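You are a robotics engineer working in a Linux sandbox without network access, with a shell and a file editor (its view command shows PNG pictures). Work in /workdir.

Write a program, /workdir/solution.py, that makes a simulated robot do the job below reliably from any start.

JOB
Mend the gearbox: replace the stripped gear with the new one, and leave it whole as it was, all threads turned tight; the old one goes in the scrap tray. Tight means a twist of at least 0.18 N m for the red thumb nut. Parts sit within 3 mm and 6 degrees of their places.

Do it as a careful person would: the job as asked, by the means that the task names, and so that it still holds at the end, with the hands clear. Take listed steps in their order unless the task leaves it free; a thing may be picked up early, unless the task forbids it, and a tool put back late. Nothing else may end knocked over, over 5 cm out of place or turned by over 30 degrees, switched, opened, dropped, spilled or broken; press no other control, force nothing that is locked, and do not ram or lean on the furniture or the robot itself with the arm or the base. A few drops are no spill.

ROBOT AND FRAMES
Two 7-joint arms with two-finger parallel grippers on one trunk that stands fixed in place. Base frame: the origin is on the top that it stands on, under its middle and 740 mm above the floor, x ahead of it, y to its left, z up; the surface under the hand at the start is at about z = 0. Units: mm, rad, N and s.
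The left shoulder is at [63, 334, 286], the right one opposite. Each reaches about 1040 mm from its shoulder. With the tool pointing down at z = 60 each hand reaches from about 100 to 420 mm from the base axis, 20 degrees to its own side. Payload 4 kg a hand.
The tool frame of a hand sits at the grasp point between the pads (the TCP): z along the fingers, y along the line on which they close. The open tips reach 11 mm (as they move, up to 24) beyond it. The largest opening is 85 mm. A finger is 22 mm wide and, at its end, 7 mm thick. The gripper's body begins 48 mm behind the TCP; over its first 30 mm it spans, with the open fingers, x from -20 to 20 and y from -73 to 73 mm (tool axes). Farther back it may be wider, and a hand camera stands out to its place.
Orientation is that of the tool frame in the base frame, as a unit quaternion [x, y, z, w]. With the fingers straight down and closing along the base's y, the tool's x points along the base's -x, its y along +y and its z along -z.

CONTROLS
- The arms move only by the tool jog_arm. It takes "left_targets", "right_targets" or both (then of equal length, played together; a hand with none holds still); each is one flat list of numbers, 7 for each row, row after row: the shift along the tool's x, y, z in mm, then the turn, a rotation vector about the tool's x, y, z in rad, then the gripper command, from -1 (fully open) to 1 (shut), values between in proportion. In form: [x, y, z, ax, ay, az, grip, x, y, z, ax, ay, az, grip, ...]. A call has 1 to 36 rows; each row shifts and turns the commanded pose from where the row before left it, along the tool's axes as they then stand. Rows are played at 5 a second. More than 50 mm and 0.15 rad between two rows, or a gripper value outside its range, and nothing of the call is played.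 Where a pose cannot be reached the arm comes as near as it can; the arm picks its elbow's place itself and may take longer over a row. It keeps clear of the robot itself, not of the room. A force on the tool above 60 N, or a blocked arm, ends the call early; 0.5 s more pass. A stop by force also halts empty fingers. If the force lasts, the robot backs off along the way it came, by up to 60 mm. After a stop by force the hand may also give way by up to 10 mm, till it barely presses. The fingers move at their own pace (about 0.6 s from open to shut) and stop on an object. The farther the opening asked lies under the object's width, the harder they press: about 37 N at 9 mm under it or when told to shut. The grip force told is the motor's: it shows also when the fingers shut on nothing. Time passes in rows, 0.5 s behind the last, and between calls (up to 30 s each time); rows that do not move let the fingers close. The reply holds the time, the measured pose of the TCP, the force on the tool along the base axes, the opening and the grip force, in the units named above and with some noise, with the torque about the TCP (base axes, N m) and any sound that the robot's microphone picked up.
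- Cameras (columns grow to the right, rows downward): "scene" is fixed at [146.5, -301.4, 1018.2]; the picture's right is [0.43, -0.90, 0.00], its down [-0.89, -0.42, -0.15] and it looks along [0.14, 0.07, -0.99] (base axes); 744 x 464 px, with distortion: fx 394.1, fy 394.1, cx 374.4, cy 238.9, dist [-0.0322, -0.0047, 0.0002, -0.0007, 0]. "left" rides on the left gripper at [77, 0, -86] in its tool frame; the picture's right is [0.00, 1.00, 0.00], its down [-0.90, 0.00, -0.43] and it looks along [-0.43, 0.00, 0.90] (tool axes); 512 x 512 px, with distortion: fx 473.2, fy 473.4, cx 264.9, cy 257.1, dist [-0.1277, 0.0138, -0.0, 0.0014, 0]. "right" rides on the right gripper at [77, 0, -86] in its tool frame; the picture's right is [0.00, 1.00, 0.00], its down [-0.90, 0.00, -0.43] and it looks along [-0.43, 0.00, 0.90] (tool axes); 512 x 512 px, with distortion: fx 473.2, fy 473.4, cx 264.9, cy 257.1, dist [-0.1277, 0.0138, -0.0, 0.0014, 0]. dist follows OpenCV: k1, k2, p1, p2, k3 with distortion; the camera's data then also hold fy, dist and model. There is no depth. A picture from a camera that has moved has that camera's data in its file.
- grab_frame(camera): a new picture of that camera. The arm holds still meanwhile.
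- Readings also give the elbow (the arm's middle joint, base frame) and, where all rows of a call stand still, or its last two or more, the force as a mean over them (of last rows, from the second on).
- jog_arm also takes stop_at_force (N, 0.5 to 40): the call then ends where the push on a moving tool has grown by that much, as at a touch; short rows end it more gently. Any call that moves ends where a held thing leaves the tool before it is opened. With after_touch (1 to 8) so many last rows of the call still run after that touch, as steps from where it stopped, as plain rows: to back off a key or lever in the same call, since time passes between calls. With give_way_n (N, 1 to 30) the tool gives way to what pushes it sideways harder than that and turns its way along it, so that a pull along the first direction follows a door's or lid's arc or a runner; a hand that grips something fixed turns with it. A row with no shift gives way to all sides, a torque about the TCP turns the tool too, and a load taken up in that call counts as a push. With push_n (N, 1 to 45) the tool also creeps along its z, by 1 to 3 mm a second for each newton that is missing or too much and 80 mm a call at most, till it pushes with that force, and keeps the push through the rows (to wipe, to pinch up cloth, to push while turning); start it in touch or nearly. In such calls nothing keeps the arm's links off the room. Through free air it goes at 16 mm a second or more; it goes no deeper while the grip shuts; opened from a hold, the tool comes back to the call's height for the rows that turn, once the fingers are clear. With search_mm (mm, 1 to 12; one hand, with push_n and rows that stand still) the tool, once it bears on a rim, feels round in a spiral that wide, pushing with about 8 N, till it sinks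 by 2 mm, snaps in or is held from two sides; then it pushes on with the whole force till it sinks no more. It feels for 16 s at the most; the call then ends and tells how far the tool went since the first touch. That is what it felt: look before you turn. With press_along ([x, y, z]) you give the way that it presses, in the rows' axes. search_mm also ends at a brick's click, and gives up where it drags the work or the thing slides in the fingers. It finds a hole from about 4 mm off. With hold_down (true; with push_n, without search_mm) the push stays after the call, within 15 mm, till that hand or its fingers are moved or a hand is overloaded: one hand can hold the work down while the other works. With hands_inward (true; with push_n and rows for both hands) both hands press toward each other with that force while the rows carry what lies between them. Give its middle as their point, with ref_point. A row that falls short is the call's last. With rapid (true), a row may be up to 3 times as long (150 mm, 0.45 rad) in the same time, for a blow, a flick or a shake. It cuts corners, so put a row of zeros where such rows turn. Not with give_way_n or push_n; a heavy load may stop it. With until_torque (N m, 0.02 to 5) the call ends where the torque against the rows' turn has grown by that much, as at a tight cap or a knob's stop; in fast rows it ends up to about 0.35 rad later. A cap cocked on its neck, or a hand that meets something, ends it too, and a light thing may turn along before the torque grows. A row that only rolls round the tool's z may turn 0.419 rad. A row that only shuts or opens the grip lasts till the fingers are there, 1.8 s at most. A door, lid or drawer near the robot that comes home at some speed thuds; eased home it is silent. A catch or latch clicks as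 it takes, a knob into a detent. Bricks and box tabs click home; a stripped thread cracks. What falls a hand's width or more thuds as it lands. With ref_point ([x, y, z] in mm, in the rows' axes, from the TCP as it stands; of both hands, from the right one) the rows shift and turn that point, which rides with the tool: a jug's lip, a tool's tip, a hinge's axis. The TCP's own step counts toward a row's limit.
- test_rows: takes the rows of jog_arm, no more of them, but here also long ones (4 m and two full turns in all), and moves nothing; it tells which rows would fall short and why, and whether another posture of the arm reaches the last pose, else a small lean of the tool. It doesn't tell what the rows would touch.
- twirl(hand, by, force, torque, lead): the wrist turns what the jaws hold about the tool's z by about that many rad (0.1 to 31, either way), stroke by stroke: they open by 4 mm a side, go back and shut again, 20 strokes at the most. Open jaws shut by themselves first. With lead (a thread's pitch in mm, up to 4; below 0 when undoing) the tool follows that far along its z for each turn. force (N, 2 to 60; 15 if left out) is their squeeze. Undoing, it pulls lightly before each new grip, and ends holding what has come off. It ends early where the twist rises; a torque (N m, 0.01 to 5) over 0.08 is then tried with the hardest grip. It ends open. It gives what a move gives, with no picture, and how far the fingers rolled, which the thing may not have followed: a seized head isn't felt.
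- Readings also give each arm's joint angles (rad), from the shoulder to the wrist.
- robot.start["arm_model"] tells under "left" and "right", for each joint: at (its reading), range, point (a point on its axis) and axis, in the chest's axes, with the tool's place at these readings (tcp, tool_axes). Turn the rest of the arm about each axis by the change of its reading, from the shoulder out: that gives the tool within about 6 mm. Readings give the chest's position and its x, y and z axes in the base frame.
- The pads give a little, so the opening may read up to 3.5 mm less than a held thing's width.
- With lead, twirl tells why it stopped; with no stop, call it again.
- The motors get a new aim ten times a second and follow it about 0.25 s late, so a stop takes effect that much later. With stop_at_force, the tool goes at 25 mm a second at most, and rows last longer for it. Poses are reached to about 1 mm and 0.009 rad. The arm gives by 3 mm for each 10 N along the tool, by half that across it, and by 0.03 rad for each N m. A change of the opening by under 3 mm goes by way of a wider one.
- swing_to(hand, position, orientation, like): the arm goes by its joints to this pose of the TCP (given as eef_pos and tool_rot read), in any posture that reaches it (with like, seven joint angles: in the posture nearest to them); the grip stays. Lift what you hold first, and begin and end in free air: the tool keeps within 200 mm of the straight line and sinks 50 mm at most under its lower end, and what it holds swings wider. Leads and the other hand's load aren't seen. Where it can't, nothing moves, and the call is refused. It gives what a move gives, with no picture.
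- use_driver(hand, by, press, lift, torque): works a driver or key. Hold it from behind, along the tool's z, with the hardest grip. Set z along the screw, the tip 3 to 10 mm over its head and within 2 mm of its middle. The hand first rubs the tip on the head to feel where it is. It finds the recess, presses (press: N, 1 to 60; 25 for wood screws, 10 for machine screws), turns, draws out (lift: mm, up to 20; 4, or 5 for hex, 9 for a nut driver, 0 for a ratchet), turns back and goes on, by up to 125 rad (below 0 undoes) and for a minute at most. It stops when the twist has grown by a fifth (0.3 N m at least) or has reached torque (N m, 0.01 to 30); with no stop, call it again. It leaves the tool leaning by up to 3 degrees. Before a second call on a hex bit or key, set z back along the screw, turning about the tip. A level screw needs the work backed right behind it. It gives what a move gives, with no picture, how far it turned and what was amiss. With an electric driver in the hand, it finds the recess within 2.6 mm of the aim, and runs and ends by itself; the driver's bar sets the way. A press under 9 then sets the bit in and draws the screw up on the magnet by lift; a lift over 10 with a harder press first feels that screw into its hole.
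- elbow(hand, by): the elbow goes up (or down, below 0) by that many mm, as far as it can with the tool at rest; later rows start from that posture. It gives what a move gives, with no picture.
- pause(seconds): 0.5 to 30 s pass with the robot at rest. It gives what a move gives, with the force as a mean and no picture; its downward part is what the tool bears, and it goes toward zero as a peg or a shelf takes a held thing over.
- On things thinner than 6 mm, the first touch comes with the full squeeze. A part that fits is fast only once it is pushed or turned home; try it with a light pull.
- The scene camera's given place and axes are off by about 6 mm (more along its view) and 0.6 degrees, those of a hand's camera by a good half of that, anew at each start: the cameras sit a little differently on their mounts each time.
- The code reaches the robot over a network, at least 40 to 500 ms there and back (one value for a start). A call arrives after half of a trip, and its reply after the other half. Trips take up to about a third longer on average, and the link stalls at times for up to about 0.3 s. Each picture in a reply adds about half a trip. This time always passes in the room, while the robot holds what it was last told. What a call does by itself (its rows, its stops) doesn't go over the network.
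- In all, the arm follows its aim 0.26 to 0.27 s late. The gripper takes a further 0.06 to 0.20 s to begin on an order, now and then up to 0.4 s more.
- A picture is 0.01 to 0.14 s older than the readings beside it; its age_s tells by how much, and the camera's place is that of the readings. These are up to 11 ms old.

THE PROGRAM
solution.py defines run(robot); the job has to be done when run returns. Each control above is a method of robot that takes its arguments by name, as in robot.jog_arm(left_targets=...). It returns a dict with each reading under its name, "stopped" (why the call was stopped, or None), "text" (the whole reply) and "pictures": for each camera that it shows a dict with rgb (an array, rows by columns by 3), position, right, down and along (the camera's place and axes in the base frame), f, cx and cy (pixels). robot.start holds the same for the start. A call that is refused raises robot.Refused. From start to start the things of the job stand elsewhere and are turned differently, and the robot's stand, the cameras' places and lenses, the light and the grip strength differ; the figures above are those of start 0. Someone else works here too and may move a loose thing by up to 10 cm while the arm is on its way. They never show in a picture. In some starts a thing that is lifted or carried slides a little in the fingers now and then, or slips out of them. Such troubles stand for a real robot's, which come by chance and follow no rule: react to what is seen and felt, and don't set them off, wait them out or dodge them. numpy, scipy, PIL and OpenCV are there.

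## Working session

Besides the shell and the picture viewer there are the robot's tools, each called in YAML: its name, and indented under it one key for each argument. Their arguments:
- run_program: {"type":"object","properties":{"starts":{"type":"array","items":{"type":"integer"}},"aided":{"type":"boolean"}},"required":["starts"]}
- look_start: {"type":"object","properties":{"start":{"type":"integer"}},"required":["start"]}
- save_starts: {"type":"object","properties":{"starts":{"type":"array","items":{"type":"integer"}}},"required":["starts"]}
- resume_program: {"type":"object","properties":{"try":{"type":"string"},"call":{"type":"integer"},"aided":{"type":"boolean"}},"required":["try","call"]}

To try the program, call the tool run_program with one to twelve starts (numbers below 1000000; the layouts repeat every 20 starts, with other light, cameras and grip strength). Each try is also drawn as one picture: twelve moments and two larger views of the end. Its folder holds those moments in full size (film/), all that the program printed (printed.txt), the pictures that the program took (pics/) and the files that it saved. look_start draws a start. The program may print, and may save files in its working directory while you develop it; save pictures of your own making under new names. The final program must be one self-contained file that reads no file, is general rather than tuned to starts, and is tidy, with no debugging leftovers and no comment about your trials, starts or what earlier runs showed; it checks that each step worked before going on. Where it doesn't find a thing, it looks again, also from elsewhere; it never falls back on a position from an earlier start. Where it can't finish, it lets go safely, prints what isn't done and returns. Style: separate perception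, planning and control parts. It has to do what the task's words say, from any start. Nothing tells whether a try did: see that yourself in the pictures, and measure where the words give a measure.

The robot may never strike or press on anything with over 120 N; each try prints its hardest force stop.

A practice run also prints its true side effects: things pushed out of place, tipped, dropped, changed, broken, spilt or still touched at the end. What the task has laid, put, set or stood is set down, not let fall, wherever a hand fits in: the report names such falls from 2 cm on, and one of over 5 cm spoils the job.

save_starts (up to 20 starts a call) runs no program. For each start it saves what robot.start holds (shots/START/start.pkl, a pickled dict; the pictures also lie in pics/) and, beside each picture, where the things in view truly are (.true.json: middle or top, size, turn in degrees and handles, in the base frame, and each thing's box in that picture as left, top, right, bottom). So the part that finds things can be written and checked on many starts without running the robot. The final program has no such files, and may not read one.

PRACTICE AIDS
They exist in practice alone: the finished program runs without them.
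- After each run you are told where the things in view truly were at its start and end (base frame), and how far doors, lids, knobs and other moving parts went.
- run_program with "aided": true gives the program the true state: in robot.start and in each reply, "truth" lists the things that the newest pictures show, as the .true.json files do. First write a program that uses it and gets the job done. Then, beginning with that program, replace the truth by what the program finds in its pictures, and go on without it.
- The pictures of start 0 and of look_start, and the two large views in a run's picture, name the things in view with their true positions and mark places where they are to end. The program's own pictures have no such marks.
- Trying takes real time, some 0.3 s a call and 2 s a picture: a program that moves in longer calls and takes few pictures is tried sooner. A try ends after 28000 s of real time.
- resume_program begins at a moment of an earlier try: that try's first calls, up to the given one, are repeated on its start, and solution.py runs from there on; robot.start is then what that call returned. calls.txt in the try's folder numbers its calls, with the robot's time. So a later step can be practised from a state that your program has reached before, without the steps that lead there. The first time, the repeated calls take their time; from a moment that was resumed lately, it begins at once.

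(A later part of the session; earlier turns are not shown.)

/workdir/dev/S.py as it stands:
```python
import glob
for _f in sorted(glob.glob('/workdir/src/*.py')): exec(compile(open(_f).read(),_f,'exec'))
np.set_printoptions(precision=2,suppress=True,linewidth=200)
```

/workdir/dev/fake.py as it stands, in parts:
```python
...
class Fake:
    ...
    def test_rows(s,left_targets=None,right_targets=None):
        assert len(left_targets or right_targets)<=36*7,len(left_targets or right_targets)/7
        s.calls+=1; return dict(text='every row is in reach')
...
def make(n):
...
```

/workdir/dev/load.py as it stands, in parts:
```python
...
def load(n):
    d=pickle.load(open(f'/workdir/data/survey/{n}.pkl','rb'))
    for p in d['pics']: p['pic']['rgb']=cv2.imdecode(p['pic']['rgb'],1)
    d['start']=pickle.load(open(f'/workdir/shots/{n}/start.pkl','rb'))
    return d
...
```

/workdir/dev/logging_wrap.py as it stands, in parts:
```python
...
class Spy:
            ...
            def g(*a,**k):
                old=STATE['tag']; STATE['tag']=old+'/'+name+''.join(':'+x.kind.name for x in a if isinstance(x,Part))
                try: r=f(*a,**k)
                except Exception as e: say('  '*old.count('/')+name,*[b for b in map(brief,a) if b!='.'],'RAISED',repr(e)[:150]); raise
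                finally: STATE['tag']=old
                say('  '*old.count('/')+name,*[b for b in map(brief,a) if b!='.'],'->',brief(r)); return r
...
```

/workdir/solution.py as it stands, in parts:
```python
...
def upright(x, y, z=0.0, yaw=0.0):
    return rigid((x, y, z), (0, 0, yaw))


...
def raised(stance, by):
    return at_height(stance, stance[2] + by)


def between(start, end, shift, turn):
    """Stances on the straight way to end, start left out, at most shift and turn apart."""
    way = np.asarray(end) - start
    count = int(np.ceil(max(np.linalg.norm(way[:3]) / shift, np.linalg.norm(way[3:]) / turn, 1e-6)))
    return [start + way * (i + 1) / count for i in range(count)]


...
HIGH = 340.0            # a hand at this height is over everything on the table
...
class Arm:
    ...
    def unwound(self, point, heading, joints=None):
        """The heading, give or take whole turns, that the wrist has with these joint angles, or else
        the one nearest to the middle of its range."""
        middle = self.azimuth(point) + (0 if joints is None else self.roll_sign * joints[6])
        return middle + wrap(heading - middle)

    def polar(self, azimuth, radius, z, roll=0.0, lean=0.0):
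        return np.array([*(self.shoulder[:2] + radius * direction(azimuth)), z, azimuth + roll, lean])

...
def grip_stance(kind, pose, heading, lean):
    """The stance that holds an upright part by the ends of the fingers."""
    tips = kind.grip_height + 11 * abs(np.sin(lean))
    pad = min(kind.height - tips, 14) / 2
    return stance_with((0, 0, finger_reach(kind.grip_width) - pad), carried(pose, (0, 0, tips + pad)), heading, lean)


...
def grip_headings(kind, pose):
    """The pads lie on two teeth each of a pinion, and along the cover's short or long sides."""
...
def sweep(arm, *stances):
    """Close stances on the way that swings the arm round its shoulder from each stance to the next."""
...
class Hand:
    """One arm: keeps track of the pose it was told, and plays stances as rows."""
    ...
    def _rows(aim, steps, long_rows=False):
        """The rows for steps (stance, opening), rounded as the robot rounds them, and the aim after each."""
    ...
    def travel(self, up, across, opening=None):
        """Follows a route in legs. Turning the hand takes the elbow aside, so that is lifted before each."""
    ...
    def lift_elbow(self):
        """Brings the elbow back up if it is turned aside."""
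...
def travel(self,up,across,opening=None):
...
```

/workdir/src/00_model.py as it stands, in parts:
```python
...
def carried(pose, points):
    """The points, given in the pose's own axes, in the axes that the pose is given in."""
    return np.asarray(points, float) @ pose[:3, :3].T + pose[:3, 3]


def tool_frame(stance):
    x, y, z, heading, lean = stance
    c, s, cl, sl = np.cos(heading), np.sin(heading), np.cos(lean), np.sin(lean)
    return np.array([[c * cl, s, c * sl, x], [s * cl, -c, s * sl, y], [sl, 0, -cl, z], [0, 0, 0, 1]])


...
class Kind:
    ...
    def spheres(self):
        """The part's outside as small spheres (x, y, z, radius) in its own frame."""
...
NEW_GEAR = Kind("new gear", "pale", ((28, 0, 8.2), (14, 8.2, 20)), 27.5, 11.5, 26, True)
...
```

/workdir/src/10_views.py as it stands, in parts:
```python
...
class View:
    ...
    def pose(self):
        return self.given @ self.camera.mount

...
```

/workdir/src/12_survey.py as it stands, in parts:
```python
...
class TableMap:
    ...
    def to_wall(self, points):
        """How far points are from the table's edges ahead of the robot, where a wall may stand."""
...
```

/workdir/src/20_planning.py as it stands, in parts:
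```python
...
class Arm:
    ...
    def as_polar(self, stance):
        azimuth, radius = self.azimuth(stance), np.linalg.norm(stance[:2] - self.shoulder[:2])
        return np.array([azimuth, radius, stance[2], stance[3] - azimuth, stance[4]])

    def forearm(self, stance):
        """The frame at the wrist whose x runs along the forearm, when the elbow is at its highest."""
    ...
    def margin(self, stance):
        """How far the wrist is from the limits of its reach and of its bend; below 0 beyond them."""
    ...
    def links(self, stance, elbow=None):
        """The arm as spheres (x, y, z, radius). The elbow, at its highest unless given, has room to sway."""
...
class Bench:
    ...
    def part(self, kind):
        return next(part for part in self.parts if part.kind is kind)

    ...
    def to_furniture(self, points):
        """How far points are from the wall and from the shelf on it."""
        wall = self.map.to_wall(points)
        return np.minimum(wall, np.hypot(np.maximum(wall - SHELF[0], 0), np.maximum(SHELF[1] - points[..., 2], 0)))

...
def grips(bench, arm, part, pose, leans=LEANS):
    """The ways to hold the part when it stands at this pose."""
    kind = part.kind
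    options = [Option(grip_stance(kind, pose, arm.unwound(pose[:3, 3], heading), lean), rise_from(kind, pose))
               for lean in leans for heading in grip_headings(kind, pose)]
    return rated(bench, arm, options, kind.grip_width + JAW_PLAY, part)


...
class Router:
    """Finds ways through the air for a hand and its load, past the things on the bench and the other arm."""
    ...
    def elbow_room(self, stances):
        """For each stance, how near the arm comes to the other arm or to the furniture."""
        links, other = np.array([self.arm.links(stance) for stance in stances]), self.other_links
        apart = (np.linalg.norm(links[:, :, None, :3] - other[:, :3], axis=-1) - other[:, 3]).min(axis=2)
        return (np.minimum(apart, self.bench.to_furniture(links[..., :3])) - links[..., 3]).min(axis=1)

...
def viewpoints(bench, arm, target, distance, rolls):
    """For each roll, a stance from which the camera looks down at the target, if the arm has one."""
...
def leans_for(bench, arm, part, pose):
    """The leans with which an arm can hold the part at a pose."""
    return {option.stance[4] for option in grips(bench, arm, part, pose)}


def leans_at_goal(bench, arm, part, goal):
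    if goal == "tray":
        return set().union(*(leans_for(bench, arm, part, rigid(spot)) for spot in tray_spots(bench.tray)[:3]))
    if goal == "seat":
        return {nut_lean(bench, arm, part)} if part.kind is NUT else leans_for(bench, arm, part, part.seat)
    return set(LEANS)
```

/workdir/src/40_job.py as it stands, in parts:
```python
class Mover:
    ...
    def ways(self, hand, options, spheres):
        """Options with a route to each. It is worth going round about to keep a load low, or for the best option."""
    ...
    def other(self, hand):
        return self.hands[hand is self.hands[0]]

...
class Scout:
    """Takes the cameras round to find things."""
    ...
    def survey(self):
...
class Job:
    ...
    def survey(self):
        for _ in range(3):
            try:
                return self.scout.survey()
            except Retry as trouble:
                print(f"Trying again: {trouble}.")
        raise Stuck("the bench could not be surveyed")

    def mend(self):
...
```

View /workdir/runs/031_start96/film.png

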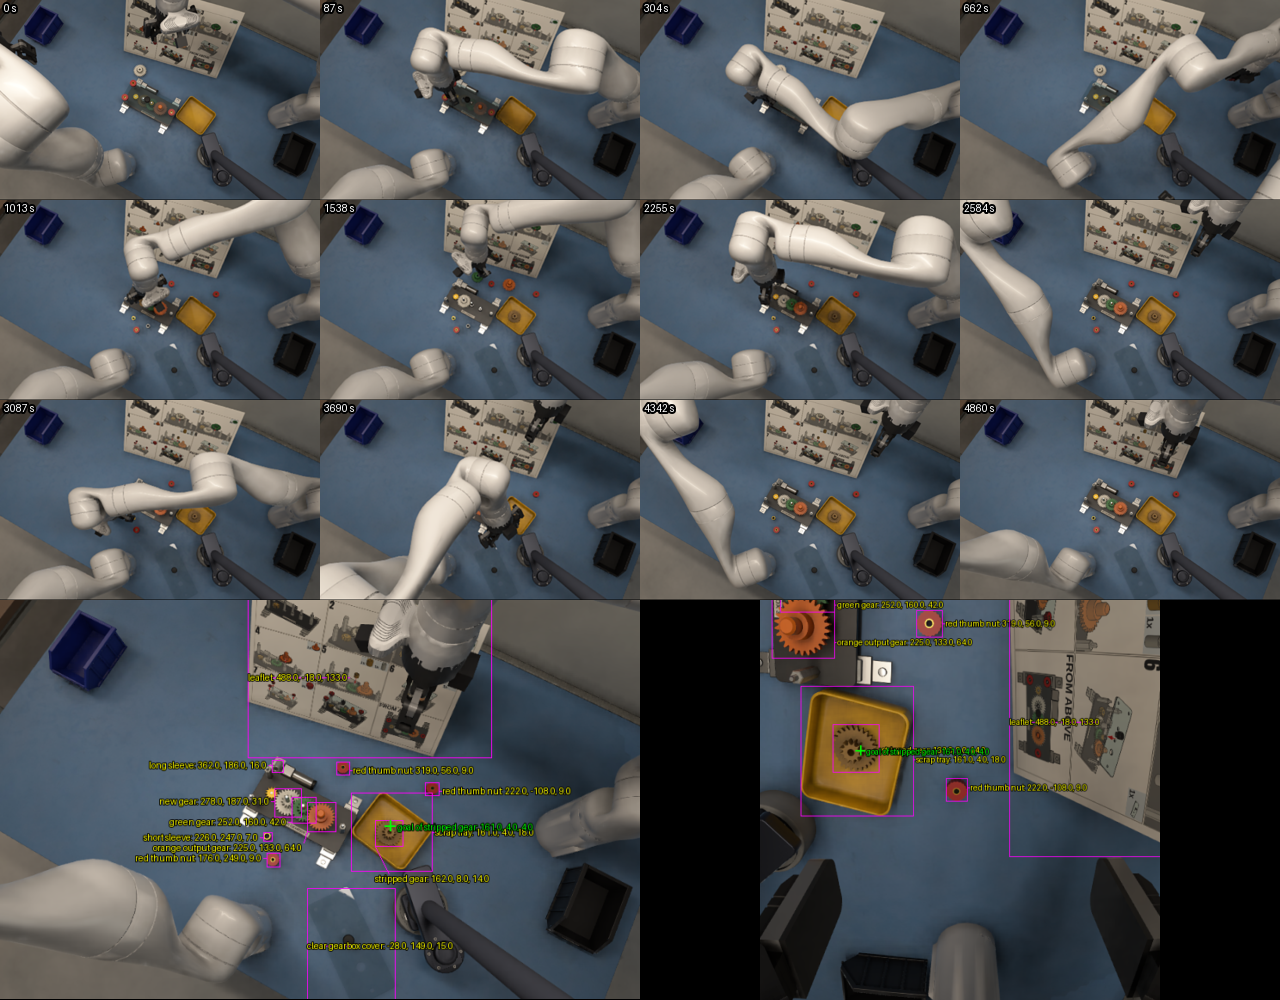

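```bash
cd /workdir/dev && cat > u2.py <<'E'
from fake import *
F,J,d=make(16); J.survey(); B=J.bench; h=J.hands[0]; arm=h.arm
print(h.side,arm.shoulder,arm.upper,arm.fore, 'wall', B.map.to_wall(np.array([[0,0,0.],[100,0,0],[0,100,0],arm.shoulder])))
for tgt in ([221.9,71.2,12.8],[216.4,68.4,12.8]):
  for roll in Scout.ROLLS:
    for s in viewpoints(B,arm,np.array(tgt),170,[roll]):
        L=arm.links(s); e=carried(arm.forearm(s),(-arm.fore,0,0))
        along, sideways, inward = tool_frame(s)[:3, 2] @ arm.forearm(s)[:3, :3]
        print(roll,s,'elbow',e,'room',(B.to_furniture(L[:,:3])-L[:,3]).min().round(),'margin',arm.margin(s).round(),'bend',np.round([sideways,inward],2))
F,J,d=make(13); J.survey(); B=J.bench; h=J.hands[0]; arm=h.arm; g=B.part(NEW_GEAR)
print(h.side,g.pose[:3,3],leans_for(B,arm,g,g.pose),leans_for(B,J.hands[1].arm,g,g.pose),leans_at_goal(B,arm,g,'seat'))
for o in grips(B,arm,g,g.pose)[:12]: print(o.stance,round(o.cost,1),arm.as_polar(o.stance)[3].round(2),arm.margin(o.stance).round())
print(J.hands[1].stance, J.hands[1].arm.as_polar(J.hands[1].stance))
E
python3 u2.py
```

```text
right [  60.  -329.9  285.9] 420.7550950374814 314.4275433227821 wall [582.66 511.95 653.37 306.96]
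-2.2 [217.82  77.73 125.04  -1.01   0.  ] elbow [ 135.49 -134.92  651.03] room 107.0 margin 218.0 bend [0.   0.73]
-1.1 [214.23  70.53 125.04   0.09   0.  ] elbow [ 133.28 -139.64  653.95] room 105.0 margin 211.0 bend [0.   0.72]
0.0 [208.69  38.48  81.64   1.19   0.2 ] elbow [ 130.3  -155.74  662.41] room 99.0 margin 107.0 bend [-0.    0.29]
1.1 [226.96  65.39 125.04   2.29   0.  ] elbow [ 139.33 -142.08  653.95] room 101.0 margin 211.0 bend [0.   0.72]
2.2 [229.37  73.07 125.04   3.39   0.  ] elbow [ 141.01 -137.15  651.03] room 103.0 margin 218.0 bend [0.   0.73]
-2.2 [212.26  74.89 125.04  -1.     0.  ] elbow [ 132.55 -137.01  652.73] room 107.0 margin 214.0 bend [0.   0.72]
-1.1 [208.74  67.66 125.04   0.1    0.  ] elbow [ 130.39 -141.76  655.61] room 106.0 margin 207.0 bend [0.   0.71]
0.0 [203.51  35.56  81.64   1.2    0.2 ] elbow [ 127.77 -157.31  663.6 ] room 99.0 margin 102.0 bend [-0.    0.28]
1.1 [221.51  62.64 125.04   2.3    0.  ] elbow [ 136.43 -144.13  655.61] room 102.0 margin 207.0 bend [0.   0.71]
2.2 [223.85  70.34 125.04   3.4    0.  ] elbow [ 138.08 -139.18  652.73] room 103.0 margin 214.0 bend [0.   0.72]
right [163. 407.   0.] {np.float64(0.35), np.float64(0.12), np.float64(-0.24), np.float64(0.24), np.float64(-0.35)} set() set()
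[167.27 400.9   38.05   2.18   0.35] 4.2 0.76 68.0
[163.21 404.55  36.77   1.66   0.12] 4.7 0.23 27.0
[165.88 402.88  37.61   2.18   0.24] 4.9 0.75 44.0
[167.27 400.9   38.05  -0.96  -0.35] 5.0 -2.38 68.0
[165.88 402.88  37.61  -0.96  -0.24] 5.7 -2.39 44.0
[206.15 393.65  62.8    2.84   0.35] [  0.41 159.5   62.8    2.43   0.35]
```

View /workdir/runs/031_start93/film.png

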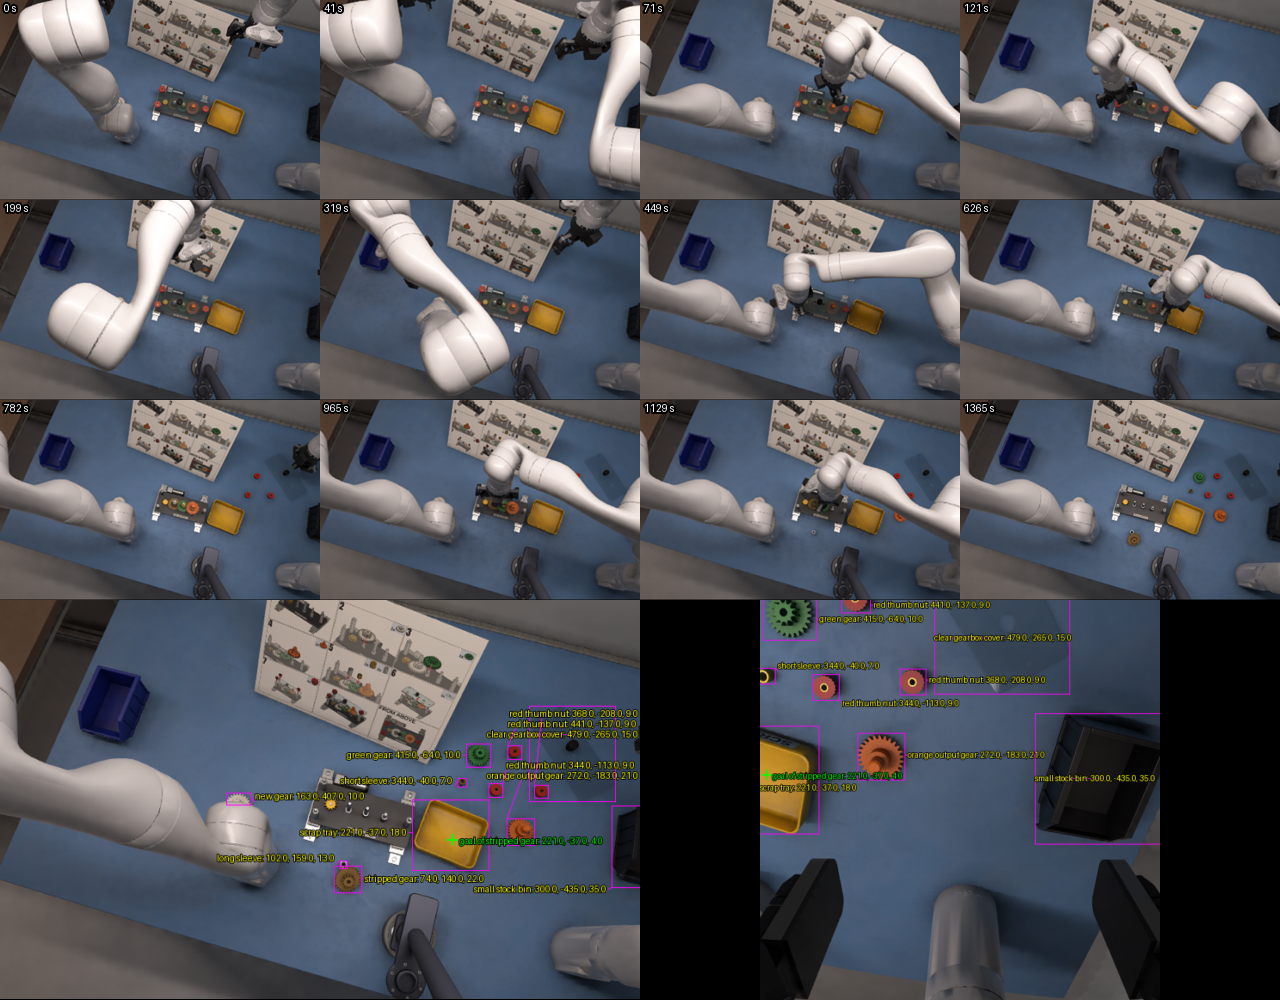

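```bash
cd /workdir/dev && cat > u3.py <<'E'
from fake import *
F,J,d=make(13); B=J.bench; A=J.handler; pu=A.pick_up
def pick_up(h,p,leans):
    if p.kind is NEW_GEAR:
        o=J.mover.other(h); print('leans',leans,'other',o.arm.as_polar(o.stance),'tool',h.arm.tool,'nearest',h.arm.nearest)
        R=Router(B,h.arm,h.spheres(40),o.arm.links(o.stance,o.elbow))
        for op in grips(B,h.arm,p,p.pose,leans): print(op.stance,R.elbow_room([op.stance,op.hover]),'wrist',h.arm.forearm(op.stance)[:3,3],h.arm.forearm(op.hover)[:3,3])
        for op,r in J.mover.ways(h,grips(B,h.arm,p,p.pose,leans),h.spheres(40)): print('way',op.stance,r[1][0][2])
        raise SystemExit
    pu(h,p,leans)
A.pick_up=pick_up; J.mend()
E
python3 u3.py; grep -n "pillars =" -A1 ../data/src_v[123]/20_planning.py | cut -c1-200; grep -n "LEANS =" ../data/src_v[123]/20_planning.py; sed -n 1,295p ../src/00_model.py | sed -n 120,295p
```

```text
leans [np.float64(-0.35), np.float64(-0.24), np.float64(0.12), np.float64(0.24), np.float64(0.35)] other [  2. 460. 340.   0.   0.] tool 309.5001615508463 nearest 243.30981847988284
[167.27 400.9   38.05   2.18   0.35] [95.09 82.06] wrist [228.15 313.96 328.79] [228.15 313.96 390.79]
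[163.21 404.55  36.77   1.66   0.12] [24.27 10.63] wrist [166.44 367.64 344.04] [166.44 367.64 406.04]
[165.88 402.88  37.61   2.18   0.24] [66.25 55.43] wrist [208.08 342.62 338.23] [208.08 342.62 400.23]
[167.27 400.9   38.05  -0.96  -0.35] [95.09 82.06] wrist [228.15 313.96 328.79] [228.15 313.96 390.79]
[165.88 402.88  37.61  -0.96  -0.24] [66.25 55.43] wrist [208.08 342.62 338.23] [208.08 342.62 400.23]
way [167.27 400.9   38.05   2.18   0.35] 147.64974470330543
way [167.27 400.9   38.05   2.18   0.35] 172.64974470330543
way [167.27 400.9   38.05   2.18   0.35] 97.64974470330543
way [167.27 400.9   38.05   2.18   0.35] 122.64974470330543
way [167.27 400.9   38.05   2.18   0.35] 147.64974470330543
way [167.27 400.9   38.05   2.18   0.35] 172.64974470330543
way [167.27 400.9   38.05  -0.96  -0.35] 147.64974470330543
way [167.27 400.9   38.05  -0.96  -0.35] 172.64974470330543
way [167.27 400.9   38.05   2.18   0.35] 97.64974470330543
way [167.27 400.9   38.05   2.18   0.35] 122.64974470330543
way [167.27 400.9   38.05  -0.96  -0.35] 122.64974470330543
way [167.27 400.9   38.05  -0.96  -0.35] 147.64974470330543
../data/src_v1/20_planning.py:66:        self.pillars = [Solid(upright(*foot), HIGH, 56) for foot in [(0, 0)] + [arm.shoulder[:2] for arm in arms]]
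../data/src_v1/20_planning.py-67-
--
../data/src_v2/20_planning.py:75:        self.pillars = [Solid(upright(*foot), HIGH, 56) for foot in [(0, 0)] + [arm.shoulder[:2] for arm in arms]]
../data/src_v2/20_planning.py-76-
--
../data/src_v3/20_planning.py:91:        self.pillars = [Solid(upright(*foot), HIGH, 56) for foot in [(0, 0)] + [arm.shoulder[:2] for arm in arms]]
../data/src_v3/20_planning.py-92-
../data/src_v1/20_planning.py:7:LEANS = (0.0, 0.12, -0.12, 0.24, -0.24, 0.35, -0.35)
../data/src_v2/20_planning.py:7:LEANS = (0.0, 0.12, -0.12, 0.24, -0.24, 0.35, -0.35)
../data/src_v3/20_planning.py:7:LEANS = (0.0, 0.12, -0.12, 0.24, -0.24, 0.35, -0.35)
def hand_spheres(opening):
    """The hand and wrist as spheres (x, y, z, radius) in the tool frame."""
    tip, inner = finger_reach(opening), opening / 2
    spheres = [(0, y, -66, 18) for y in (-20, 0, 20)] + [(0, 0, z, 44) for z in range(-120, -330, -40)]
    spheres += [(-42, 0, -103, 22), (82, 0, -99, 21), (55, 0, -115, 12), (62, -28, -150, 20), (62, 28, -150, 20)]
    for side in (-1, 1):
        for back in range(2, 43, 5):
            for across in (2, 5 if back < 8 else 12):
                spheres += [(x, side * (inner + across), tip - back, 2) for x in (-9, -3, 3, 9)]
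        for x in (-7, 7):
            spheres += [(x, side * (inner + 20), tip - 50, 10), (x, side * (inner / 2 + 39), tip - 70, 12),
                        (x, side * 57, -72, 15)]
    return np.array(spheres, float)


@dataclass
class Solid:
    """An upright prism whose plan is a rectangle (half its sides given) grown by a radius."""
    pose: np.ndarray
    top: float
    radius: float = 0.0
    half: tuple = (0.0, 0.0)
    bottom: float = 0.0
    colour: str = None

    def corners(self):
        ways = direction((np.arange(16) + 0.5) * TURN / 16)
        plan = self.radius * ways + np.sign(ways) * self.half
        return carried(self.pose, [(*point, z) for point in plan for z in (self.bottom, self.top)])

    def flat_distance(self, points):
        local = np.abs((points[..., :2] - self.pose[:2, 3]) @ self.pose[:2, :2]) - self.half
        return np.linalg.norm(np.maximum(local, 0), axis=-1) + np.minimum(local.max(axis=-1), 0) - self.radius

    def distance(self, points):
        z = points[..., 2] - self.pose[2, 3]
        beside, over = self.flat_distance(points), np.maximum(z - self.top, self.bottom - z)
        return np.hypot(np.maximum(beside, 0), np.maximum(over, 0)) + np.minimum(np.maximum(beside, over), 0)


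@dataclass(frozen=True)
class Kind:
    name: str
    colour: str
    tiers: tuple            # stacked cylinders (radius, bottom, top)
    grip_width: float
    grip_height: float      # of the fingertips over the underside
    teeth: int = 0          # of the wheel
    pinion: bool = False    # a pinion stands on the wheel, and the fingers take that

    @property
    def radius(self):
        return max(self.tiers)[0]

    @property
    def height(self):
        return self.tiers[-1][2]

    @property
    def reach(self):
        """From its middle to its farthest edge."""
        return np.hypot(self.radius, self.height / 2)

    @property
    def reversible(self):
        return len(self.tiers) == 1

    def middle(self, pose):
        return carried(pose, (0, 0, self.height / 2))

    def right_way_up(self, pose):
        """The pose; for a part that is the same at both ends, with its axis pointing up."""
        if self.reversible and tilt_of(pose) > np.pi / 2:
            return pose @ rigid((0, 0, self.height), (np.pi, 0, 0))
        return pose

    def rims(self, count):
        """Points on the upper and lower rim of each tier, in the part's own frame."""
        ways = direction(np.arange(count) * TURN / count)
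        return np.array([(*radius * way, z) for radius, *ends in self.tiers for z in ends for way in ways])

    def solids(self, pose):
        if tilt_of(pose) > STANDING:
            top = carried(pose, self.rims(12))[:, 2].max()
            return [Solid(upright(*self.middle(pose)[:2]), top, self.reach, colour=self.colour)]
        solids = [Solid(pose, top, radius, bottom=bottom, colour=self.colour) for radius, bottom, top in self.tiers]
        if self is COVER:
            solids.append(Solid(pose @ upright(-KNOB, 0), PLATE[2], half=(PLATE[0] / 2, PLATE[1] / 2)))
        return solids

    def spheres(self):
        """The part's outside as small spheres (x, y, z, radius) in its own frame."""
        ways = direction(np.arange(10) * TURN / 10)
        spheres = [(*(radius - 2) * way, z, 2) for radius, bottom, top in self.tiers
                   for z in (bottom + 2, top - 2) for way in ways]
        if self is COVER:
            spheres += [(x - KNOB, y, 2.5, 2.5) for x in np.linspace(-1, 1, 15) * PLATE[0] / 2
                        for y in np.linspace(-1, 1, 7) * PLATE[1] / 2]
        return np.array(spheres + [(0, 0, 2, 2)])


NUT = Kind("thumb nut", "red", ((8, 0, 4), (13, 4, 18)), 25.5, 5.0)
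COVER = Kind("cover", "black", ((8, 5, 11), (11, 11, 29)), 22.0, 12.0)
LONG_SLEEVE = Kind("long sleeve", "pale", ((7.5, 0, 25.5),), 15.0, 10.0)
SHORT_SLEEVE = Kind("short sleeve", "brass", ((7.5, 0, 14.5),), 15.0, 3.0)
ORANGE_GEAR = Kind("orange gear", "orange", ((28, 0, 8.2), (13, 8.2, 24), (8, 24, 42)), 16.0, 26.0, 26)
GREEN_GEAR = Kind("green gear", "green", ((26, 0, 8.2), (14, 8.2, 20)), 27.5, 11.5, 24, True)
NEW_GEAR = Kind("new gear", "pale", ((28, 0, 8.2), (14, 8.2, 20)), 27.5, 11.5, 26, True)
OLD_GEAR = Kind("stripped gear", "brass", ((28, 0, 8.2), (14, 8.2, 20)), 27.5, 11.5, 26, True)
VIVID = ("red", "orange", "green")      # colours that little else on the bench has
STANDING = 0.3          # a part that is tilted by less than this is taken as one that stands
PINION_TEETH = 12
PLATE, KNOB = (212.0, 92.0, 5.0), -12.3     # the cover's sheet, and how far from its middle the knob stands
TRAY = (130.0, 110.0, 35.0)
TRAY_FLOOR = 4.0

# The gearbox's frame lies on the table under the cover's middle; its x points to the single stud.
STUDS = np.array([(-92.0, -32.0), (-92.0, 32.0), (92.0, 0.0)])
STUD_TOP, NUT_SEAT, PITCH = 79.0, 72.0, 1.0
THREAD = 35.0           # the angle from a nut's seat to where it leaves the thread
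NUT_TOPS = np.column_stack([STUDS, np.full(3, NUT_SEAT + NUT.height)])
MOTOR, SHAFTS, SHAFT_TOP = -69.0, (-30.6, 5.8, 44.3), 72.0
SEATS = {COVER: (KNOB, 0, 67), LONG_SLEEVE: (SHAFTS[0], 0, 41), SHORT_SLEEVE: (SHAFTS[1], 0, 52),
         ORANGE_GEAR: (SHAFTS[2], 0, 43), GREEN_GEAR: (SHAFTS[1], 0, 32),
         OLD_GEAR: (SHAFTS[0], 0, 21), NEW_GEAR: (SHAFTS[0], 0, 21)}


def housing_solids(box):
    """What stays of the gearbox when all its loose parts are off."""
    solids = [Solid(box, 20, half=(105, 50)), Solid(box @ upright(MOTOR, 0), 32, 14, bottom=20, colour="brass")]
    steel = [Solid(box @ upright(-40, 61), 23, half=(38, 12)), Solid(box @ upright(-108, 0), 14, half=(5, 56))]
    steel += [Solid(box @ upright(x, y), 10, half=(14, 17)) for x in (-92, 88) for y in (-65, 65)]
    steel += [Solid(box @ upright(x, 0), SHAFT_TOP, 4, bottom=20) for x in SHAFTS]
    for stud in STUDS:
        steel += [Solid(box @ upright(*stud), 67, 7.5, bottom=20), Solid(box @ upright(*stud), STUD_TOP, 3, bottom=67)]
    return solids + [replace(solid, colour="pale") for solid in steel]


def tray_solids(tray):
    long, wide = TRAY[0] / 2, TRAY[1] / 2
    walls = [Solid(tray @ upright(side * x, side * y), TRAY[2], 4, half, colour="brass") for side in (-1, 1)
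             for x, y, half in ((long - 4, 0, (0, wide - 4)), (0, wide - 4, (long - 4, 0)))]
    return walls + [Solid(tray, TRAY_FLOOR, half=(long, wide), colour="brass")]


@dataclass(eq=False)
class Part:
    kind: Kind
    seat: np.ndarray            # its place in the gearbox, as a pose in the room
    pose: np.ndarray = None     # where it was last known to be
    place: str = "seat"         # or "table", "tray", "hand", "astray" (fallen or perched), "lost"
    turned: float = 0.0         # how far a nut has been undone
    setbacks: int = 0           # in moving it to its present goal
    faint: bool = False         # whether a look has missed it although it stood where it should
    not_at: list = field(default_factory=list)      # points where it seemed to be, but the fingers found nothing
    misses: list = field(default_factory=list)      # stances at which they failed to get hold of it

    @property
    def name(self):
        return self.kind.name

    @property
    def on_axis(self):
        """Whether it is on its own shaft or studs, seated or not."""
        off = self.pose[:3, 3] - self.seat[:3, 3]
        return np.hypot(*off[:2]) < 4 and off[2] > -4 and tilt_of(self.pose) < STANDING


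@dataclass
class Hold:
    part: Part
    pose: np.ndarray            # of the part, in the tool frame
    width: float
    lean: float                 # with which it was picked up
    seen: bool = False          # whether the camera has confirmed the pose
    balked: bool = False        # whether it has once touched down too high
```

```bash
cd /workdir/dev && cat > reach_exp.py <<'E'

np.set_printoptions(precision=2,suppress=True,linewidth=200)
def run(robot):
    L,R=Hand(robot,'left'),Hand(robot,'right')
    def test(h,path):
        steps=[(s,40) for a,b in zip([h.stance]+path,path) for s in between(a,b,1000,0.9)]
        rows,_=h._rows(h.aim,steps,long_rows=True)
        try: t=robot.test_rows(**{h.side+'_targets':rows})['text']
        except robot.Refused as e: t='REFUSED '+str(e)
        return 'ok' if 'every row' in t else '%d rows: '%len(steps)+t.split('\n')[0].replace('hand would fall short','').replace('the arm would meet','meets')[:170]
    def goto(h,az,r,z=HIGH):
        h.travel([h.stance],sweep(h.arm,h.stance,h.arm.polar(az,r,z)),40); h.lift_elbow()
    goto(L,L.arm.as_polar(L.stance)[0],380); goto(L,1.3,380); goto(R,R.arm.as_polar(R.stance)[0],380); goto(R,1.3,480)
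    pose=upright(163.5,407.3,0,np.radians(-70.3))
    for az,r in ((2.0,460),(2.0,300),(1.4,380),(0.8,380)):
        goto(L,az,r); print('== left at',az,r,L.joints,L.elbow,'right elbow',R.elbow)
        for lean in (0.24,0.35,0.47):
            for hd in grip_headings(NEW_GEAR,pose):
                hd=R.arm.unwound(pose[:3,3],hd)
                if 1.3<hd<3.4:
                    s=grip_stance(NEW_GEAR,pose,hd,lean)
                    print(s,test(R,[raised(s,62),s]))
E
cd ..; cat src/*.py dev/reach_exp.py > solution.py
```

```text
(no output)
```

run_program:
  starts: [93]
  aided: true

```text
start 93: the program ran to its end; ended at 48 s after 58 calls; force stops 0; side effects: none; picture: runs/032_start93/film.png
truly, at the start (base frame, mm): new gear middle [163.0, 407.0, 10.0], turned 110.0 degrees; green gear middle [215.0, 142.0, 42.0], turned -90.0 degrees; orange output gear middle [215.0, 104.0, 64.0], turned -90.0 degrees; long sleeve middle [215.0, 179.0, 54.0], turned -90.0 degrees; short sleeve middle [215.0, 142.0, 59.0], turned -90.0 degrees; clear gearbox cover middle [215.0, 148.0, 82.0], turned -90.0 degrees; red thumb nut middle [183.0, 240.0, 81.0], turned -90.0 degrees; red thumb nut middle [247.0, 240.0, 81.0], turned -90.0 degrees; red thumb nut middle [215.0, 56.0, 81.0], turned -90.0 degrees; stripped gear middle [217.0, 179.0, 31.0], turned -90.0 degrees; scrap tray top [221.0, -37.0, 4.0], turned 82.0 degrees; leaflet middle [492.0, 232.0, 133.0], turned -99.0 degrees; scrap tray middle [221.0, -37.0, 18.0], turned 82.0 degrees; small stock bin middle [300.0, 735.0, 35.0], turned -90.0 degrees
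truly, at the end (base frame, mm): new gear middle [163.0, 407.0, 10.0], turned 110.0 degrees; green gear middle [215.0, 142.0, 42.0], turned -90.0 degrees; orange output gear middle [215.0, 104.0, 64.0], turned -90.0 degrees; long sleeve middle [215.0, 179.0, 54.0], turned -90.0 degrees; short sleeve middle [215.0, 142.0, 59.0], turned -90.0 degrees; clear gearbox cover middle [215.0, 148.0, 82.0], turned -90.0 degrees; red thumb nut middle [183.0, 240.0, 81.0], turned -90.0 degrees; red thumb nut middle [247.0, 240.0, 81.0], turned -90.0 degrees; red thumb nut middle [215.0, 56.0, 81.0], turned -90.0 degrees; stripped gear middle [217.0, 179.0, 31.0], turned -90.0 degrees; scrap tray top [221.0, -37.0, 4.0], turned 82.0 degrees; small stock bin middle [300.0, 735.0, 35.0], turned -90.0 degrees; scrap tray middle [221.0, -37.0, 18.0], turned 82.0 degrees; leaflet middle [492.0, 232.0, 133.0], turned -99.0 degrees
 0.35] 4 rows: right : row 2, 3, 4 (row 2: meets the other arm; short by 55.0 mm and 0.297 rad; no clear posture reaches the last pose from here)
[164.33 397.22  38.16   1.65   0.47] 2 rows: right : row 1, 2 (row 1: meets the other arm; short by 137.0 mm and 0.209 rad; no clear posture reaches the last pose from here; it does with the tool turned by [-0.017, 
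[169.26 398.98  38.16   2.18   0.47] ok
[172.65 402.98  38.16   2.7    0.47] ok
[173.58 408.13  38.16   3.22   0.47] 4 rows: right : row 2, 3, 4 (row 2: meets the other arm; short by 32.0 mm and 0.175 rad; no clear posture reaches the last pose from here; it does with the tool turned by [0.471,
== left at 0.8 380 [-0.78  0.17  0.03  1.56 -0.01  1.41  0.01] [106.  383.3 701.2] right elbow [  95.7 -168.1  672.9]
[163.91 402.29  37.61   1.65   0.24] 2 rows: right : row 1, 2 (row 1: meets the other arm; short by 169.0 mm and 0.192 rad; no clear posture reaches the last pose from here; it does with the tool turned by [0.175, 0
[166.36 403.17  37.61   2.18   0.24] 3 rows: right : row 2, 3 (row 2: meets the other arm; short by 112.0 mm and 0.279 rad; another posture of the arm reaches the last pose)
[168.05 405.15  37.61   2.7    0.24] 3 rows: right : row 2, 3 (row 2: meets the other arm; short by 114.0 mm and 0.436 rad; another posture of the arm reaches the last pose)
[168.51 407.71  37.61   3.22   0.24] 4 rows: right : row 2, 3, 4 (row 2: meets the other arm; short by 61.0 mm and 0.332 rad; no clear posture reaches the last pose from here)
[164.11 399.87  38.05   1.65   0.35] 2 rows: right : row 1, 2 (row 1: meets the other arm; short by 156.0 mm and 0.227 rad; no clear posture reaches the last pose from here; it does with the tool turned by [-0.017, 
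[167.74 401.17  38.05   2.18   0.35] ok
[170.24 404.12  38.05   2.7    0.35] ok
[170.93 407.91  38.05   3.22   0.35] 4 rows: right : row 2, 3, 4 (row 2: meets the other arm; short by 47.0 mm and 0.244 rad; no clear posture reaches the last pose from here)
[164.33 397.22  38.16   1.65   0.47] 2 rows: right : row 1, 2 (row 1: meets the other arm; short by 140.0 mm and 0.244 rad; no clear posture reaches the last pose from here; it does with the tool turned by [-0.017, 
[169.26 398.98  38.16   2.18   0.47] ok
[172.65 402.98  38.16   2.7    0.47] ok
[173.58 408.13  38.16   3.22   0.47] 4 rows: right : row 3, 4 (row 3: joint 4 at its end (1 is at the shoulder); short by 48.0 mm and 0.262 rad; no clear posture reaches the last pose from here; it does with the too
```

```bash
cd /workdir; cut -c1-150 runs/032_start93/printed.txt | head -30; grep "test_rows" runs/031_start93/log.txt | cut -c1-170 | awk '$1<1200' | head; python3 - <<'E'
import pickle,glob
f=sorted(glob.glob('shots/*/start.pkl'))[0]
d=pickle.load(open(f,'rb'))
import numpy as np
np.set_printoptions(precision=2,suppress=True)
print(np.array(d['arm_model']['right']['range']))
E
```

```text
== left at 2.0 460 [-1.61  0.38  0.61  1.33 -0.22  1.5   0.21] [ 46.7 492.7 674. ] right elbow [  95.7 -168.1  672.9]
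[163.91 402.29  37.61   1.65   0.24] 2 rows: right : row 1, 2 (row 1: meets the other arm; short by 156.0 mm and 0.175 rad; no clear posture reaches t
[166.36 403.17  37.61   2.18   0.24] 3 rows: right : row 2, 3 (row 2: meets the other arm; short by 109.0 mm and 0.279 rad; another posture of the arm
[168.05 405.15  37.61   2.7    0.24] 3 rows: right : row 2, 3 (row 2: meets the other arm; short by 121.0 mm and 0.471 rad; another posture of the arm
[168.51 407.71  37.61   3.22   0.24] 4 rows: right : row 2, 3, 4 (row 2: meets the other arm; short by 66.0 mm and 0.349 rad; no clear posture reaches
[164.11 399.87  38.05   1.65   0.35] 2 rows: right : row 1, 2 (row 1: meets the other arm; short by 144.0 mm and 0.209 rad; no clear posture reaches t
[167.74 401.17  38.05   2.18   0.35] 3 rows: right : row 2, 3 (row 2: meets the other arm; short by 87.0 mm and 0.227 rad; another posture of the arm 
[170.24 404.12  38.05   2.7    0.35] 3 rows: right : row 2, 3 (row 2: meets the other arm; short by 86.0 mm and 0.332 rad; another posture of the arm 
[170.93 407.91  38.05   3.22   0.35] 4 rows: right : row 2, 3, 4 (row 2: meets the other arm; short by 53.0 mm and 0.279 rad; no clear posture reaches
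[164.33 397.22  38.16   1.65   0.47] 2 rows: right : row 1, 2 (row 1: meets the other arm; short by 129.0 mm and 0.209 rad; no clear posture reaches t
[169.26 398.98  38.16   2.18   0.47] ok
[172.65 402.98  38.16   2.7    0.47] ok
[173.58 408.13  38.16   3.22   0.47] 4 rows: right : row 2, 3, 4 (row 2: meets the other arm; short by 34.0 mm and 0.192 rad; no clear posture reaches
== left at 2.0 300 [-1.4  -0.04  0.58  1.79  0.02  1.39 -0.02] [ 49.6 317.6 704.1] right elbow [  95.7 -168.1  672.9]
[163.91 402.29  37.61   1.65   0.24] 2 rows: right : row 1, 2 (row 1: meets the other arm; short by 160.0 mm and 0.192 rad; no clear posture reaches t
[166.36 403.17  37.61   2.18   0.24] 3 rows: right : row 2, 3 (row 2: meets the other arm; short by 108.0 mm and 0.262 rad; another posture of the arm
[168.05 405.15  37.61   2.7    0.24] 3 rows: right : row 2, 3 (row 2: meets the other arm; short by 121.0 mm and 0.471 rad; another posture of the arm
[168.51 407.71  37.61   3.22   0.24] 4 rows: right : row 2, 3, 4 (row 2: meets the other arm; short by 67.0 mm and 0.367 rad; no clear posture reaches
[164.11 399.87  38.05   1.65   0.35] 2 rows: right : row 1, 2 (row 1: meets the other arm; short by 148.0 mm and 0.209 rad; no clear posture reaches t
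[167.74 401.17  38.05   2.18   0.35] ok
[170.24 404.12  38.05   2.7    0.35] 3 rows: right : row 2, 3 (row 2: meets the other arm; short by 86.0 mm and 0.332 rad; another posture of the arm 
[170.93 407.91  38.05   3.22   0.35] 4 rows: right : row 2, 3, 4 (row 2: meets the other arm; short by 55.0 mm and 0.297 rad; no clear posture reaches
[164.33 397.22  38.16   1.65   0.47] 2 rows: right : row 1, 2 (row 1: meets the other arm; short by 133.0 mm and 0.209 rad; no clear posture reaches t
[169.26 398.98  38.16   2.18   0.47] ok
[172.65 402.98  38.16   2.7    0.47] ok
[173.58 408.13  38.16   3.22   0.47] 4 rows: right : row 2, 3, 4 (row 2: meets the other arm; short by 35.0 mm and 0.192 rad; no clear posture reaches
== left at 1.4 380 [-1.11  0.17  0.36  1.57 -0.07  1.42  0.07] [ 88.5 397.7 701.4] right elbow [  95.7 -168.1  672.9]
[163.91 402.29  37.61   1.65   0.24] 2 rows: right : row 1, 2 (row 1: meets the other arm; short by 166.0 mm and 0.192 rad; no clear posture reaches t
[166.36 403.17  37.61   2.18   0.24] 3 rows: right : row 2, 3 (row 2: meets the other arm; short by 112.0 mm and 0.279 rad; another posture of the arm
[168.05 405.15  37.61   2.7    0.24] 3 rows: right : row 2, 3 (row 2: meets the other arm; short by 121.0 mm and 0.471 rad; another posture of the arm
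 304.2 #176    test_rows: left hand would fall short: row 4, 5, 6, 7, 8, 9 (row 4: joint 1 at its end (1 is at the shoulder); short by 9.0 mm and 0.244 rad; another postu
 304.2 #177    test_rows: left hand would fall short: row 4, 5, 6, 7, 8, 9 (row 4: joint 1 at its end (1 is at the shoulder); short by 4.0 mm and 0.157 rad; another postu
 304.2 #178    test_rows: left hand would fall short: row 4, 5, 6, 7, 8, 9 (row 4: joint 1 at its end (1 is at the shoulder); short by 9.0 mm and 0.244 rad; another postu
 304.2 #179    test_rows: left hand would fall short: row 4, 5, 6, 7, 8, 9 (row 4: joint 1 at its end (1 is at the shoulder); short by 4.0 mm and 0.157 rad; another postu
 304.2 #180    test_rows: left hand would fall short: row 4, 5, 6, 7, 8, 9 (row 4: joint 1 at its end (1 is at the shoulder); short by 9.0 mm and 0.244 rad; another postu
 304.2 #181    test_rows: left hand would fall short: row 4, 5, 6, 7, 8, 9 (row 4: joint 1 at its end (1 is at the shoulder); short by 4.0 mm and 0.157 rad; another postu
 304.2 #182    test_rows: left hand would fall short: row 4, 5, 6, 7, 8, 9 (row 4: joint 1 at its end (1 is at the shoulder); short by 9.0 mm and 0.244 rad; another postu
 304.2 #183    test_rows: left hand would fall short: row 4, 5, 6, 7, 8, 9 (row 4: joint 1 at its end (1 is at the shoulder); short by 4.0 mm and 0.157 rad; another postu
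[[-3.05  3.05]
 [-2.2   2.2 ]
 [-3.05  3.05]
 [ 0.03  2.53]
 [-3.05  3.05]
 [-2.04  2.04]
 [-3.05  3.05]]
```

```bash
cd /workdir; grep "new gear" runs/031_start81/log.txt | cut -c1-175 | sed -n 1,45p; python3 - <<'E'
import glob,re
seen=set()
for f in glob.glob('runs/0[23]*/log.txt'):
    L=open(f).read().split('\n')
    for i,l in enumerate(L):
        m=re.search(r'fit_silhouettes (?:\[.,.,?.?\] )?(\w+ gear).* t([\d.]+)$',l)
        if m and 'locate' in L[i+1]:
            n=re.search(r' t([\d.]+)$',L[i+1])
            if float(m.group(2))>20 and n and float(n.group(1))<1:
                tr=[x for x in L[i+1:i+6] if 'TRUE' in x]
                print(f[5:16],m.group(1),l.split('->')[1],'|',L[i+1].split('->')[1],'|',tr[0].split('TRUE')[1][:40] if tr else '')
E
```

```text
 242.3 #159       fit_silhouettes new gear [234.6  84.1  10. ] -> pose[233.3  85.1   1.4] y-2.9 t2.9
 242.3 #159     locate new gear [234.6  84.1  10. ] -> pose[233.3  85.2   0. ] y2.8 t0.0
1138.3 #617       seen new gear table d [0.2 0.2] pose[233.5  85.4   0. ] y2.8 t0.0 TRUE [233.0, 85.0, 10.0] y-177.0 t0
1143.3 #621       seen new gear table d [-0.3 -0. ] pose[233.2  85.4   0. ] y2.8 t0.0 TRUE [233.0, 85.0, 10.0] y-177.0 t0
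1157.1 #633       hold new gear w 27.2 d [0.2 0. ] dyaw -0.03 pose[232.   84.9  -0. ] y2.8 t0.0 TRUE [232.0, 85.0, 10.0] y-177.0 t0
1161.6 #634   pick_up left new gear<hand pose[233.2  85.4   0. ] y2.8 t0.0> -> None
1165.7 #636 INJECT new gear row 12 of 14 at [ 211.7 -218.8  130.7] in box [-33.2  -3.2 130.7]
1167.1 #637   insert left RAISED Retry('the new gear is not in the fingers')
1200.8 #661     find_on_axis new gear<lost pose[ 211.8 -220.2   94.8] y-6.9 t0.3> -> None
1260.1 #692       fit_silhouettes new gear [ 113.5 -223.7   10. ] -> pose[ 117.4 -227.1   22.1] y64.6 t170.8
1260.1 #692     locate new gear [ 113.5 -223.7   10. ] -> pose[ 118. -227.    0.] y50.4 t0.0
1260.1 #692   find new gear<table pose[ 118. -227.    0.] y50.4 t0.0> -> None
1269.0 #697       seen new gear table d [-6.6 -0.3] pose[ 111.5 -227.3    0. ] y8.6 t0.0 TRUE [118.0, -227.0, 10.0] y-5.0 t180
1272.9 #700       seen new gear table d [ 0.1 -2.7] pose[ 111.5 -230.     0. ] y-19.1 t0.0 TRUE [118.0, -227.0, 10.0] y-5.0 t180
1285.2 #710   pick_up left new gear<lost pose[ 111.5 -230.     0. ] y-19.1 t0.0> RAISED Retry('the fingers did not get hold of the new gear')
1323.8 #734     find_on_axis new gear<lost pose[ 111.5 -230.     0. ] y-19.1 t0.0> -> None
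1369.3 #758       fit_silhouettes new gear [ 118.5 -226.5   10. ] -> pose[ 117.2 -227.1   22.6] y0.9 t168.0
1369.3 #758     locate new gear [ 118.5 -226.5   10. ] -> pose[ 118.1 -227.3    0. ] y-18.6 t0.0
1369.3 #758   find new gear<table pose[ 118.1 -227.3    0. ] y-18.6 t0.0> -> None
1377.6 #763       seen new gear table d [-4.5 -2.2] pose[ 113.6 -229.5    0. ] y36.4 t0.0 TRUE [118.0, -227.0, 10.0] y-5.0 t180
1381.1 #766       seen new gear table d [-0.9  0. ] pose[ 112.7 -229.5    0. ] y36.4 t0.0 TRUE [118.0, -227.0, 10.0] y-5.0 t180
1394.6 #777   pick_up left new gear<lost pose[ 112.7 -229.5    0. ] y36.4 t0.0> RAISED Retry('the fingers did not get hold of the new gear')
1431.0 #800     find_on_axis new gear<lost pose[ 112.7 -229.5    0. ] y36.4 t0.0> -> None
1478.1 #825       fit_silhouettes new gear [ 118.4 -227.5   10. ] -> pose[ 116.7 -227.7   22.6] y0.9 t167.9
1478.1 #825     locate new gear [ 118.4 -227.5   10. ] -> pose[ 117.6 -227.7    0. ] y78.1 t0.0
1478.1 #825   find new gear<table pose[ 117.6 -227.7    0. ] y78.1 t0.0> -> None
1484.1 #829       seen new gear table d [-5.4 -4.1] pose[ 112.2 -231.8    0. ] y36.3 t0.0 TRUE [118.0, -228.0, 10.0] y-5.0 t180
1488.1 #832       seen new gear table d [-1.3  1.3] pose[ 111.  -230.5    0. ] y63.9 t0.0 TRUE [118.0, -228.0, 10.0] y-5.0 t180
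1501.6 #843   pick_up left new gear<lost pose[ 111.  -230.5    0. ] y63.9 t0.0> RAISED Retry('the fingers did not get hold of the new gear')
1538.3 #867     find_on_axis new gear<lost pose[ 111.  -230.5    0. ] y63.9 t0.0> -> None
1587.5 #892       fit_silhouettes new gear [ 118.  -228.2   10. ] -> pose[ 117.  -228.2   22.6] y0.4 t167.8
1587.5 #892     locate new gear [ 118.  -228.2   10. ] -> pose[ 118.  -228.4    0. ] y-74.3 t0.0
1587.5 #892   find new gear<table pose[ 118.  -228.4    0. ] y-74.3 t0.0> -> None
1593.9 #896       seen new gear table d [-5.4 -3.6] pose[ 112.5 -231.9    0. ] y-116.1 t0.0 TRUE [118.0, -228.0, 10.0] y-5.0 t180
1597.9 #899       seen new gear table d [-1.4  1.3] pose[ 111.1 -230.7    0. ] y-116.0 t0.0 TRUE [118.0, -228.0, 10.0] y-5.0 t180
1609.0 #908   pick_up left new gear<lost pose[ 111.1 -230.7    0. ] y-116.0 t0.0> RAISED Retry('the fingers did not get hold of the new gear')
1644.7 #931     find_on_axis new gear<lost pose[ 111.1 -230.7    0. ] y-116.0 t0.0> -> None
1698.8 #958       fit_silhouettes new gear [ 117.9 -228.7   10. ] -> pose[ 116.5 -228.7   22.6] y-0.1 t168.0
1698.8 #958     locate new gear [ 117.9 -228.7   10. ] -> pose[ 117.4 -228.7    0. ] y-88.0 t0.0
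1698.8 #958   find new gear<table pose[ 117.4 -228.7    0. ] y-88.0 t0.0> -> None
1706.8 #963       seen new gear table d [-5.2 -1.3] pose[ 112.2 -230.1    0. ] y-171.3 t0.0 
1712.1 #967       seen new gear table d [-0.2 -1.2] pose[ 112.  -231.2    0. ] y174.9 t0.0 
1712.1 #967   pick_up left new gear<table pose[ 112.  -231.2    0. ] y174.9 t0.0> RAISED Retry('the hand has no room there')
1716.5 #971       seen new gear table d [-0.6  1.6] pose[ 111.5 -229.7    0. ] y-171.3 t0.0 
1720.5 #974       seen new gear table d [-0.3 -2.2] pose[ 111.2 -231.8    0. ] y-115.9 t0.0 
031_start83 stripped gear  pose[ 346.2 -206.9   34.4] y-5.9 t173.1 |  pose[ 345.5 -205.9   25.5] y46.5 t0.0 |  [347.0, -207.0, 35.0] y-133.0 t0 mine [
031_start81 new gear  pose[ 117.4 -227.1   22.1] y64.6 t170.8 |  pose[ 118. -227.    0.] y50.4 t0.0 |  [118.0, -227.0, 10.0] y-5.0 t180 mine [
031_start81 new gear  pose[ 117.2 -227.1   22.6] y0.9 t168.0 |  pose[ 118.1 -227.3    0. ] y-18.6 t0.0 |  [118.0, -227.0, 10.0] y-5.0 t180 mine [
031_start81 new gear  pose[ 116.7 -227.7   22.6] y0.9 t167.9 |  pose[ 117.6 -227.7    0. ] y78.1 t0.0 |  [118.0, -228.0, 10.0] y-5.0 t180 mine [
031_start81 new gear  pose[ 117.  -228.2   22.6] y0.4 t167.8 |  pose[ 118.  -228.4    0. ] y-74.3 t0.0 |  [118.0, -228.0, 10.0] y-5.0 t180 mine [
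031_start81 new gear  pose[ 116.5 -228.7   22.6] y-0.1 t168.0 |  pose[ 117.4 -228.7    0. ] y-88.0 t0.0 | 
031_start81 new gear  pose[ 116.5 -229.1   22.5] y128.4 t168.5 |  pose[ 117.3 -229.4    0. ] y50.3 t0.0 | 
031_start81 new gear  pose[ 116.6 -229.9   22.5] y-71.5 t168.1 |  pose[ 117.5 -230.     0. ] y-88.1 t0.0 |  [118.0, -230.0, 10.0] y-5.0 t180 mine [
031_start81 new gear  pose[ 116.5 -230.5   22.5] y0.6 t167.9 |  pose[ 117.3 -230.6    0. ] y36.7 t0.0 | 
031_start81 new gear  pose[ 116.5 -230.5   22.8] y2.2 t167.0 |  pose[ 117.5 -230.8    0. ] y50.6 t0.0 | 
```

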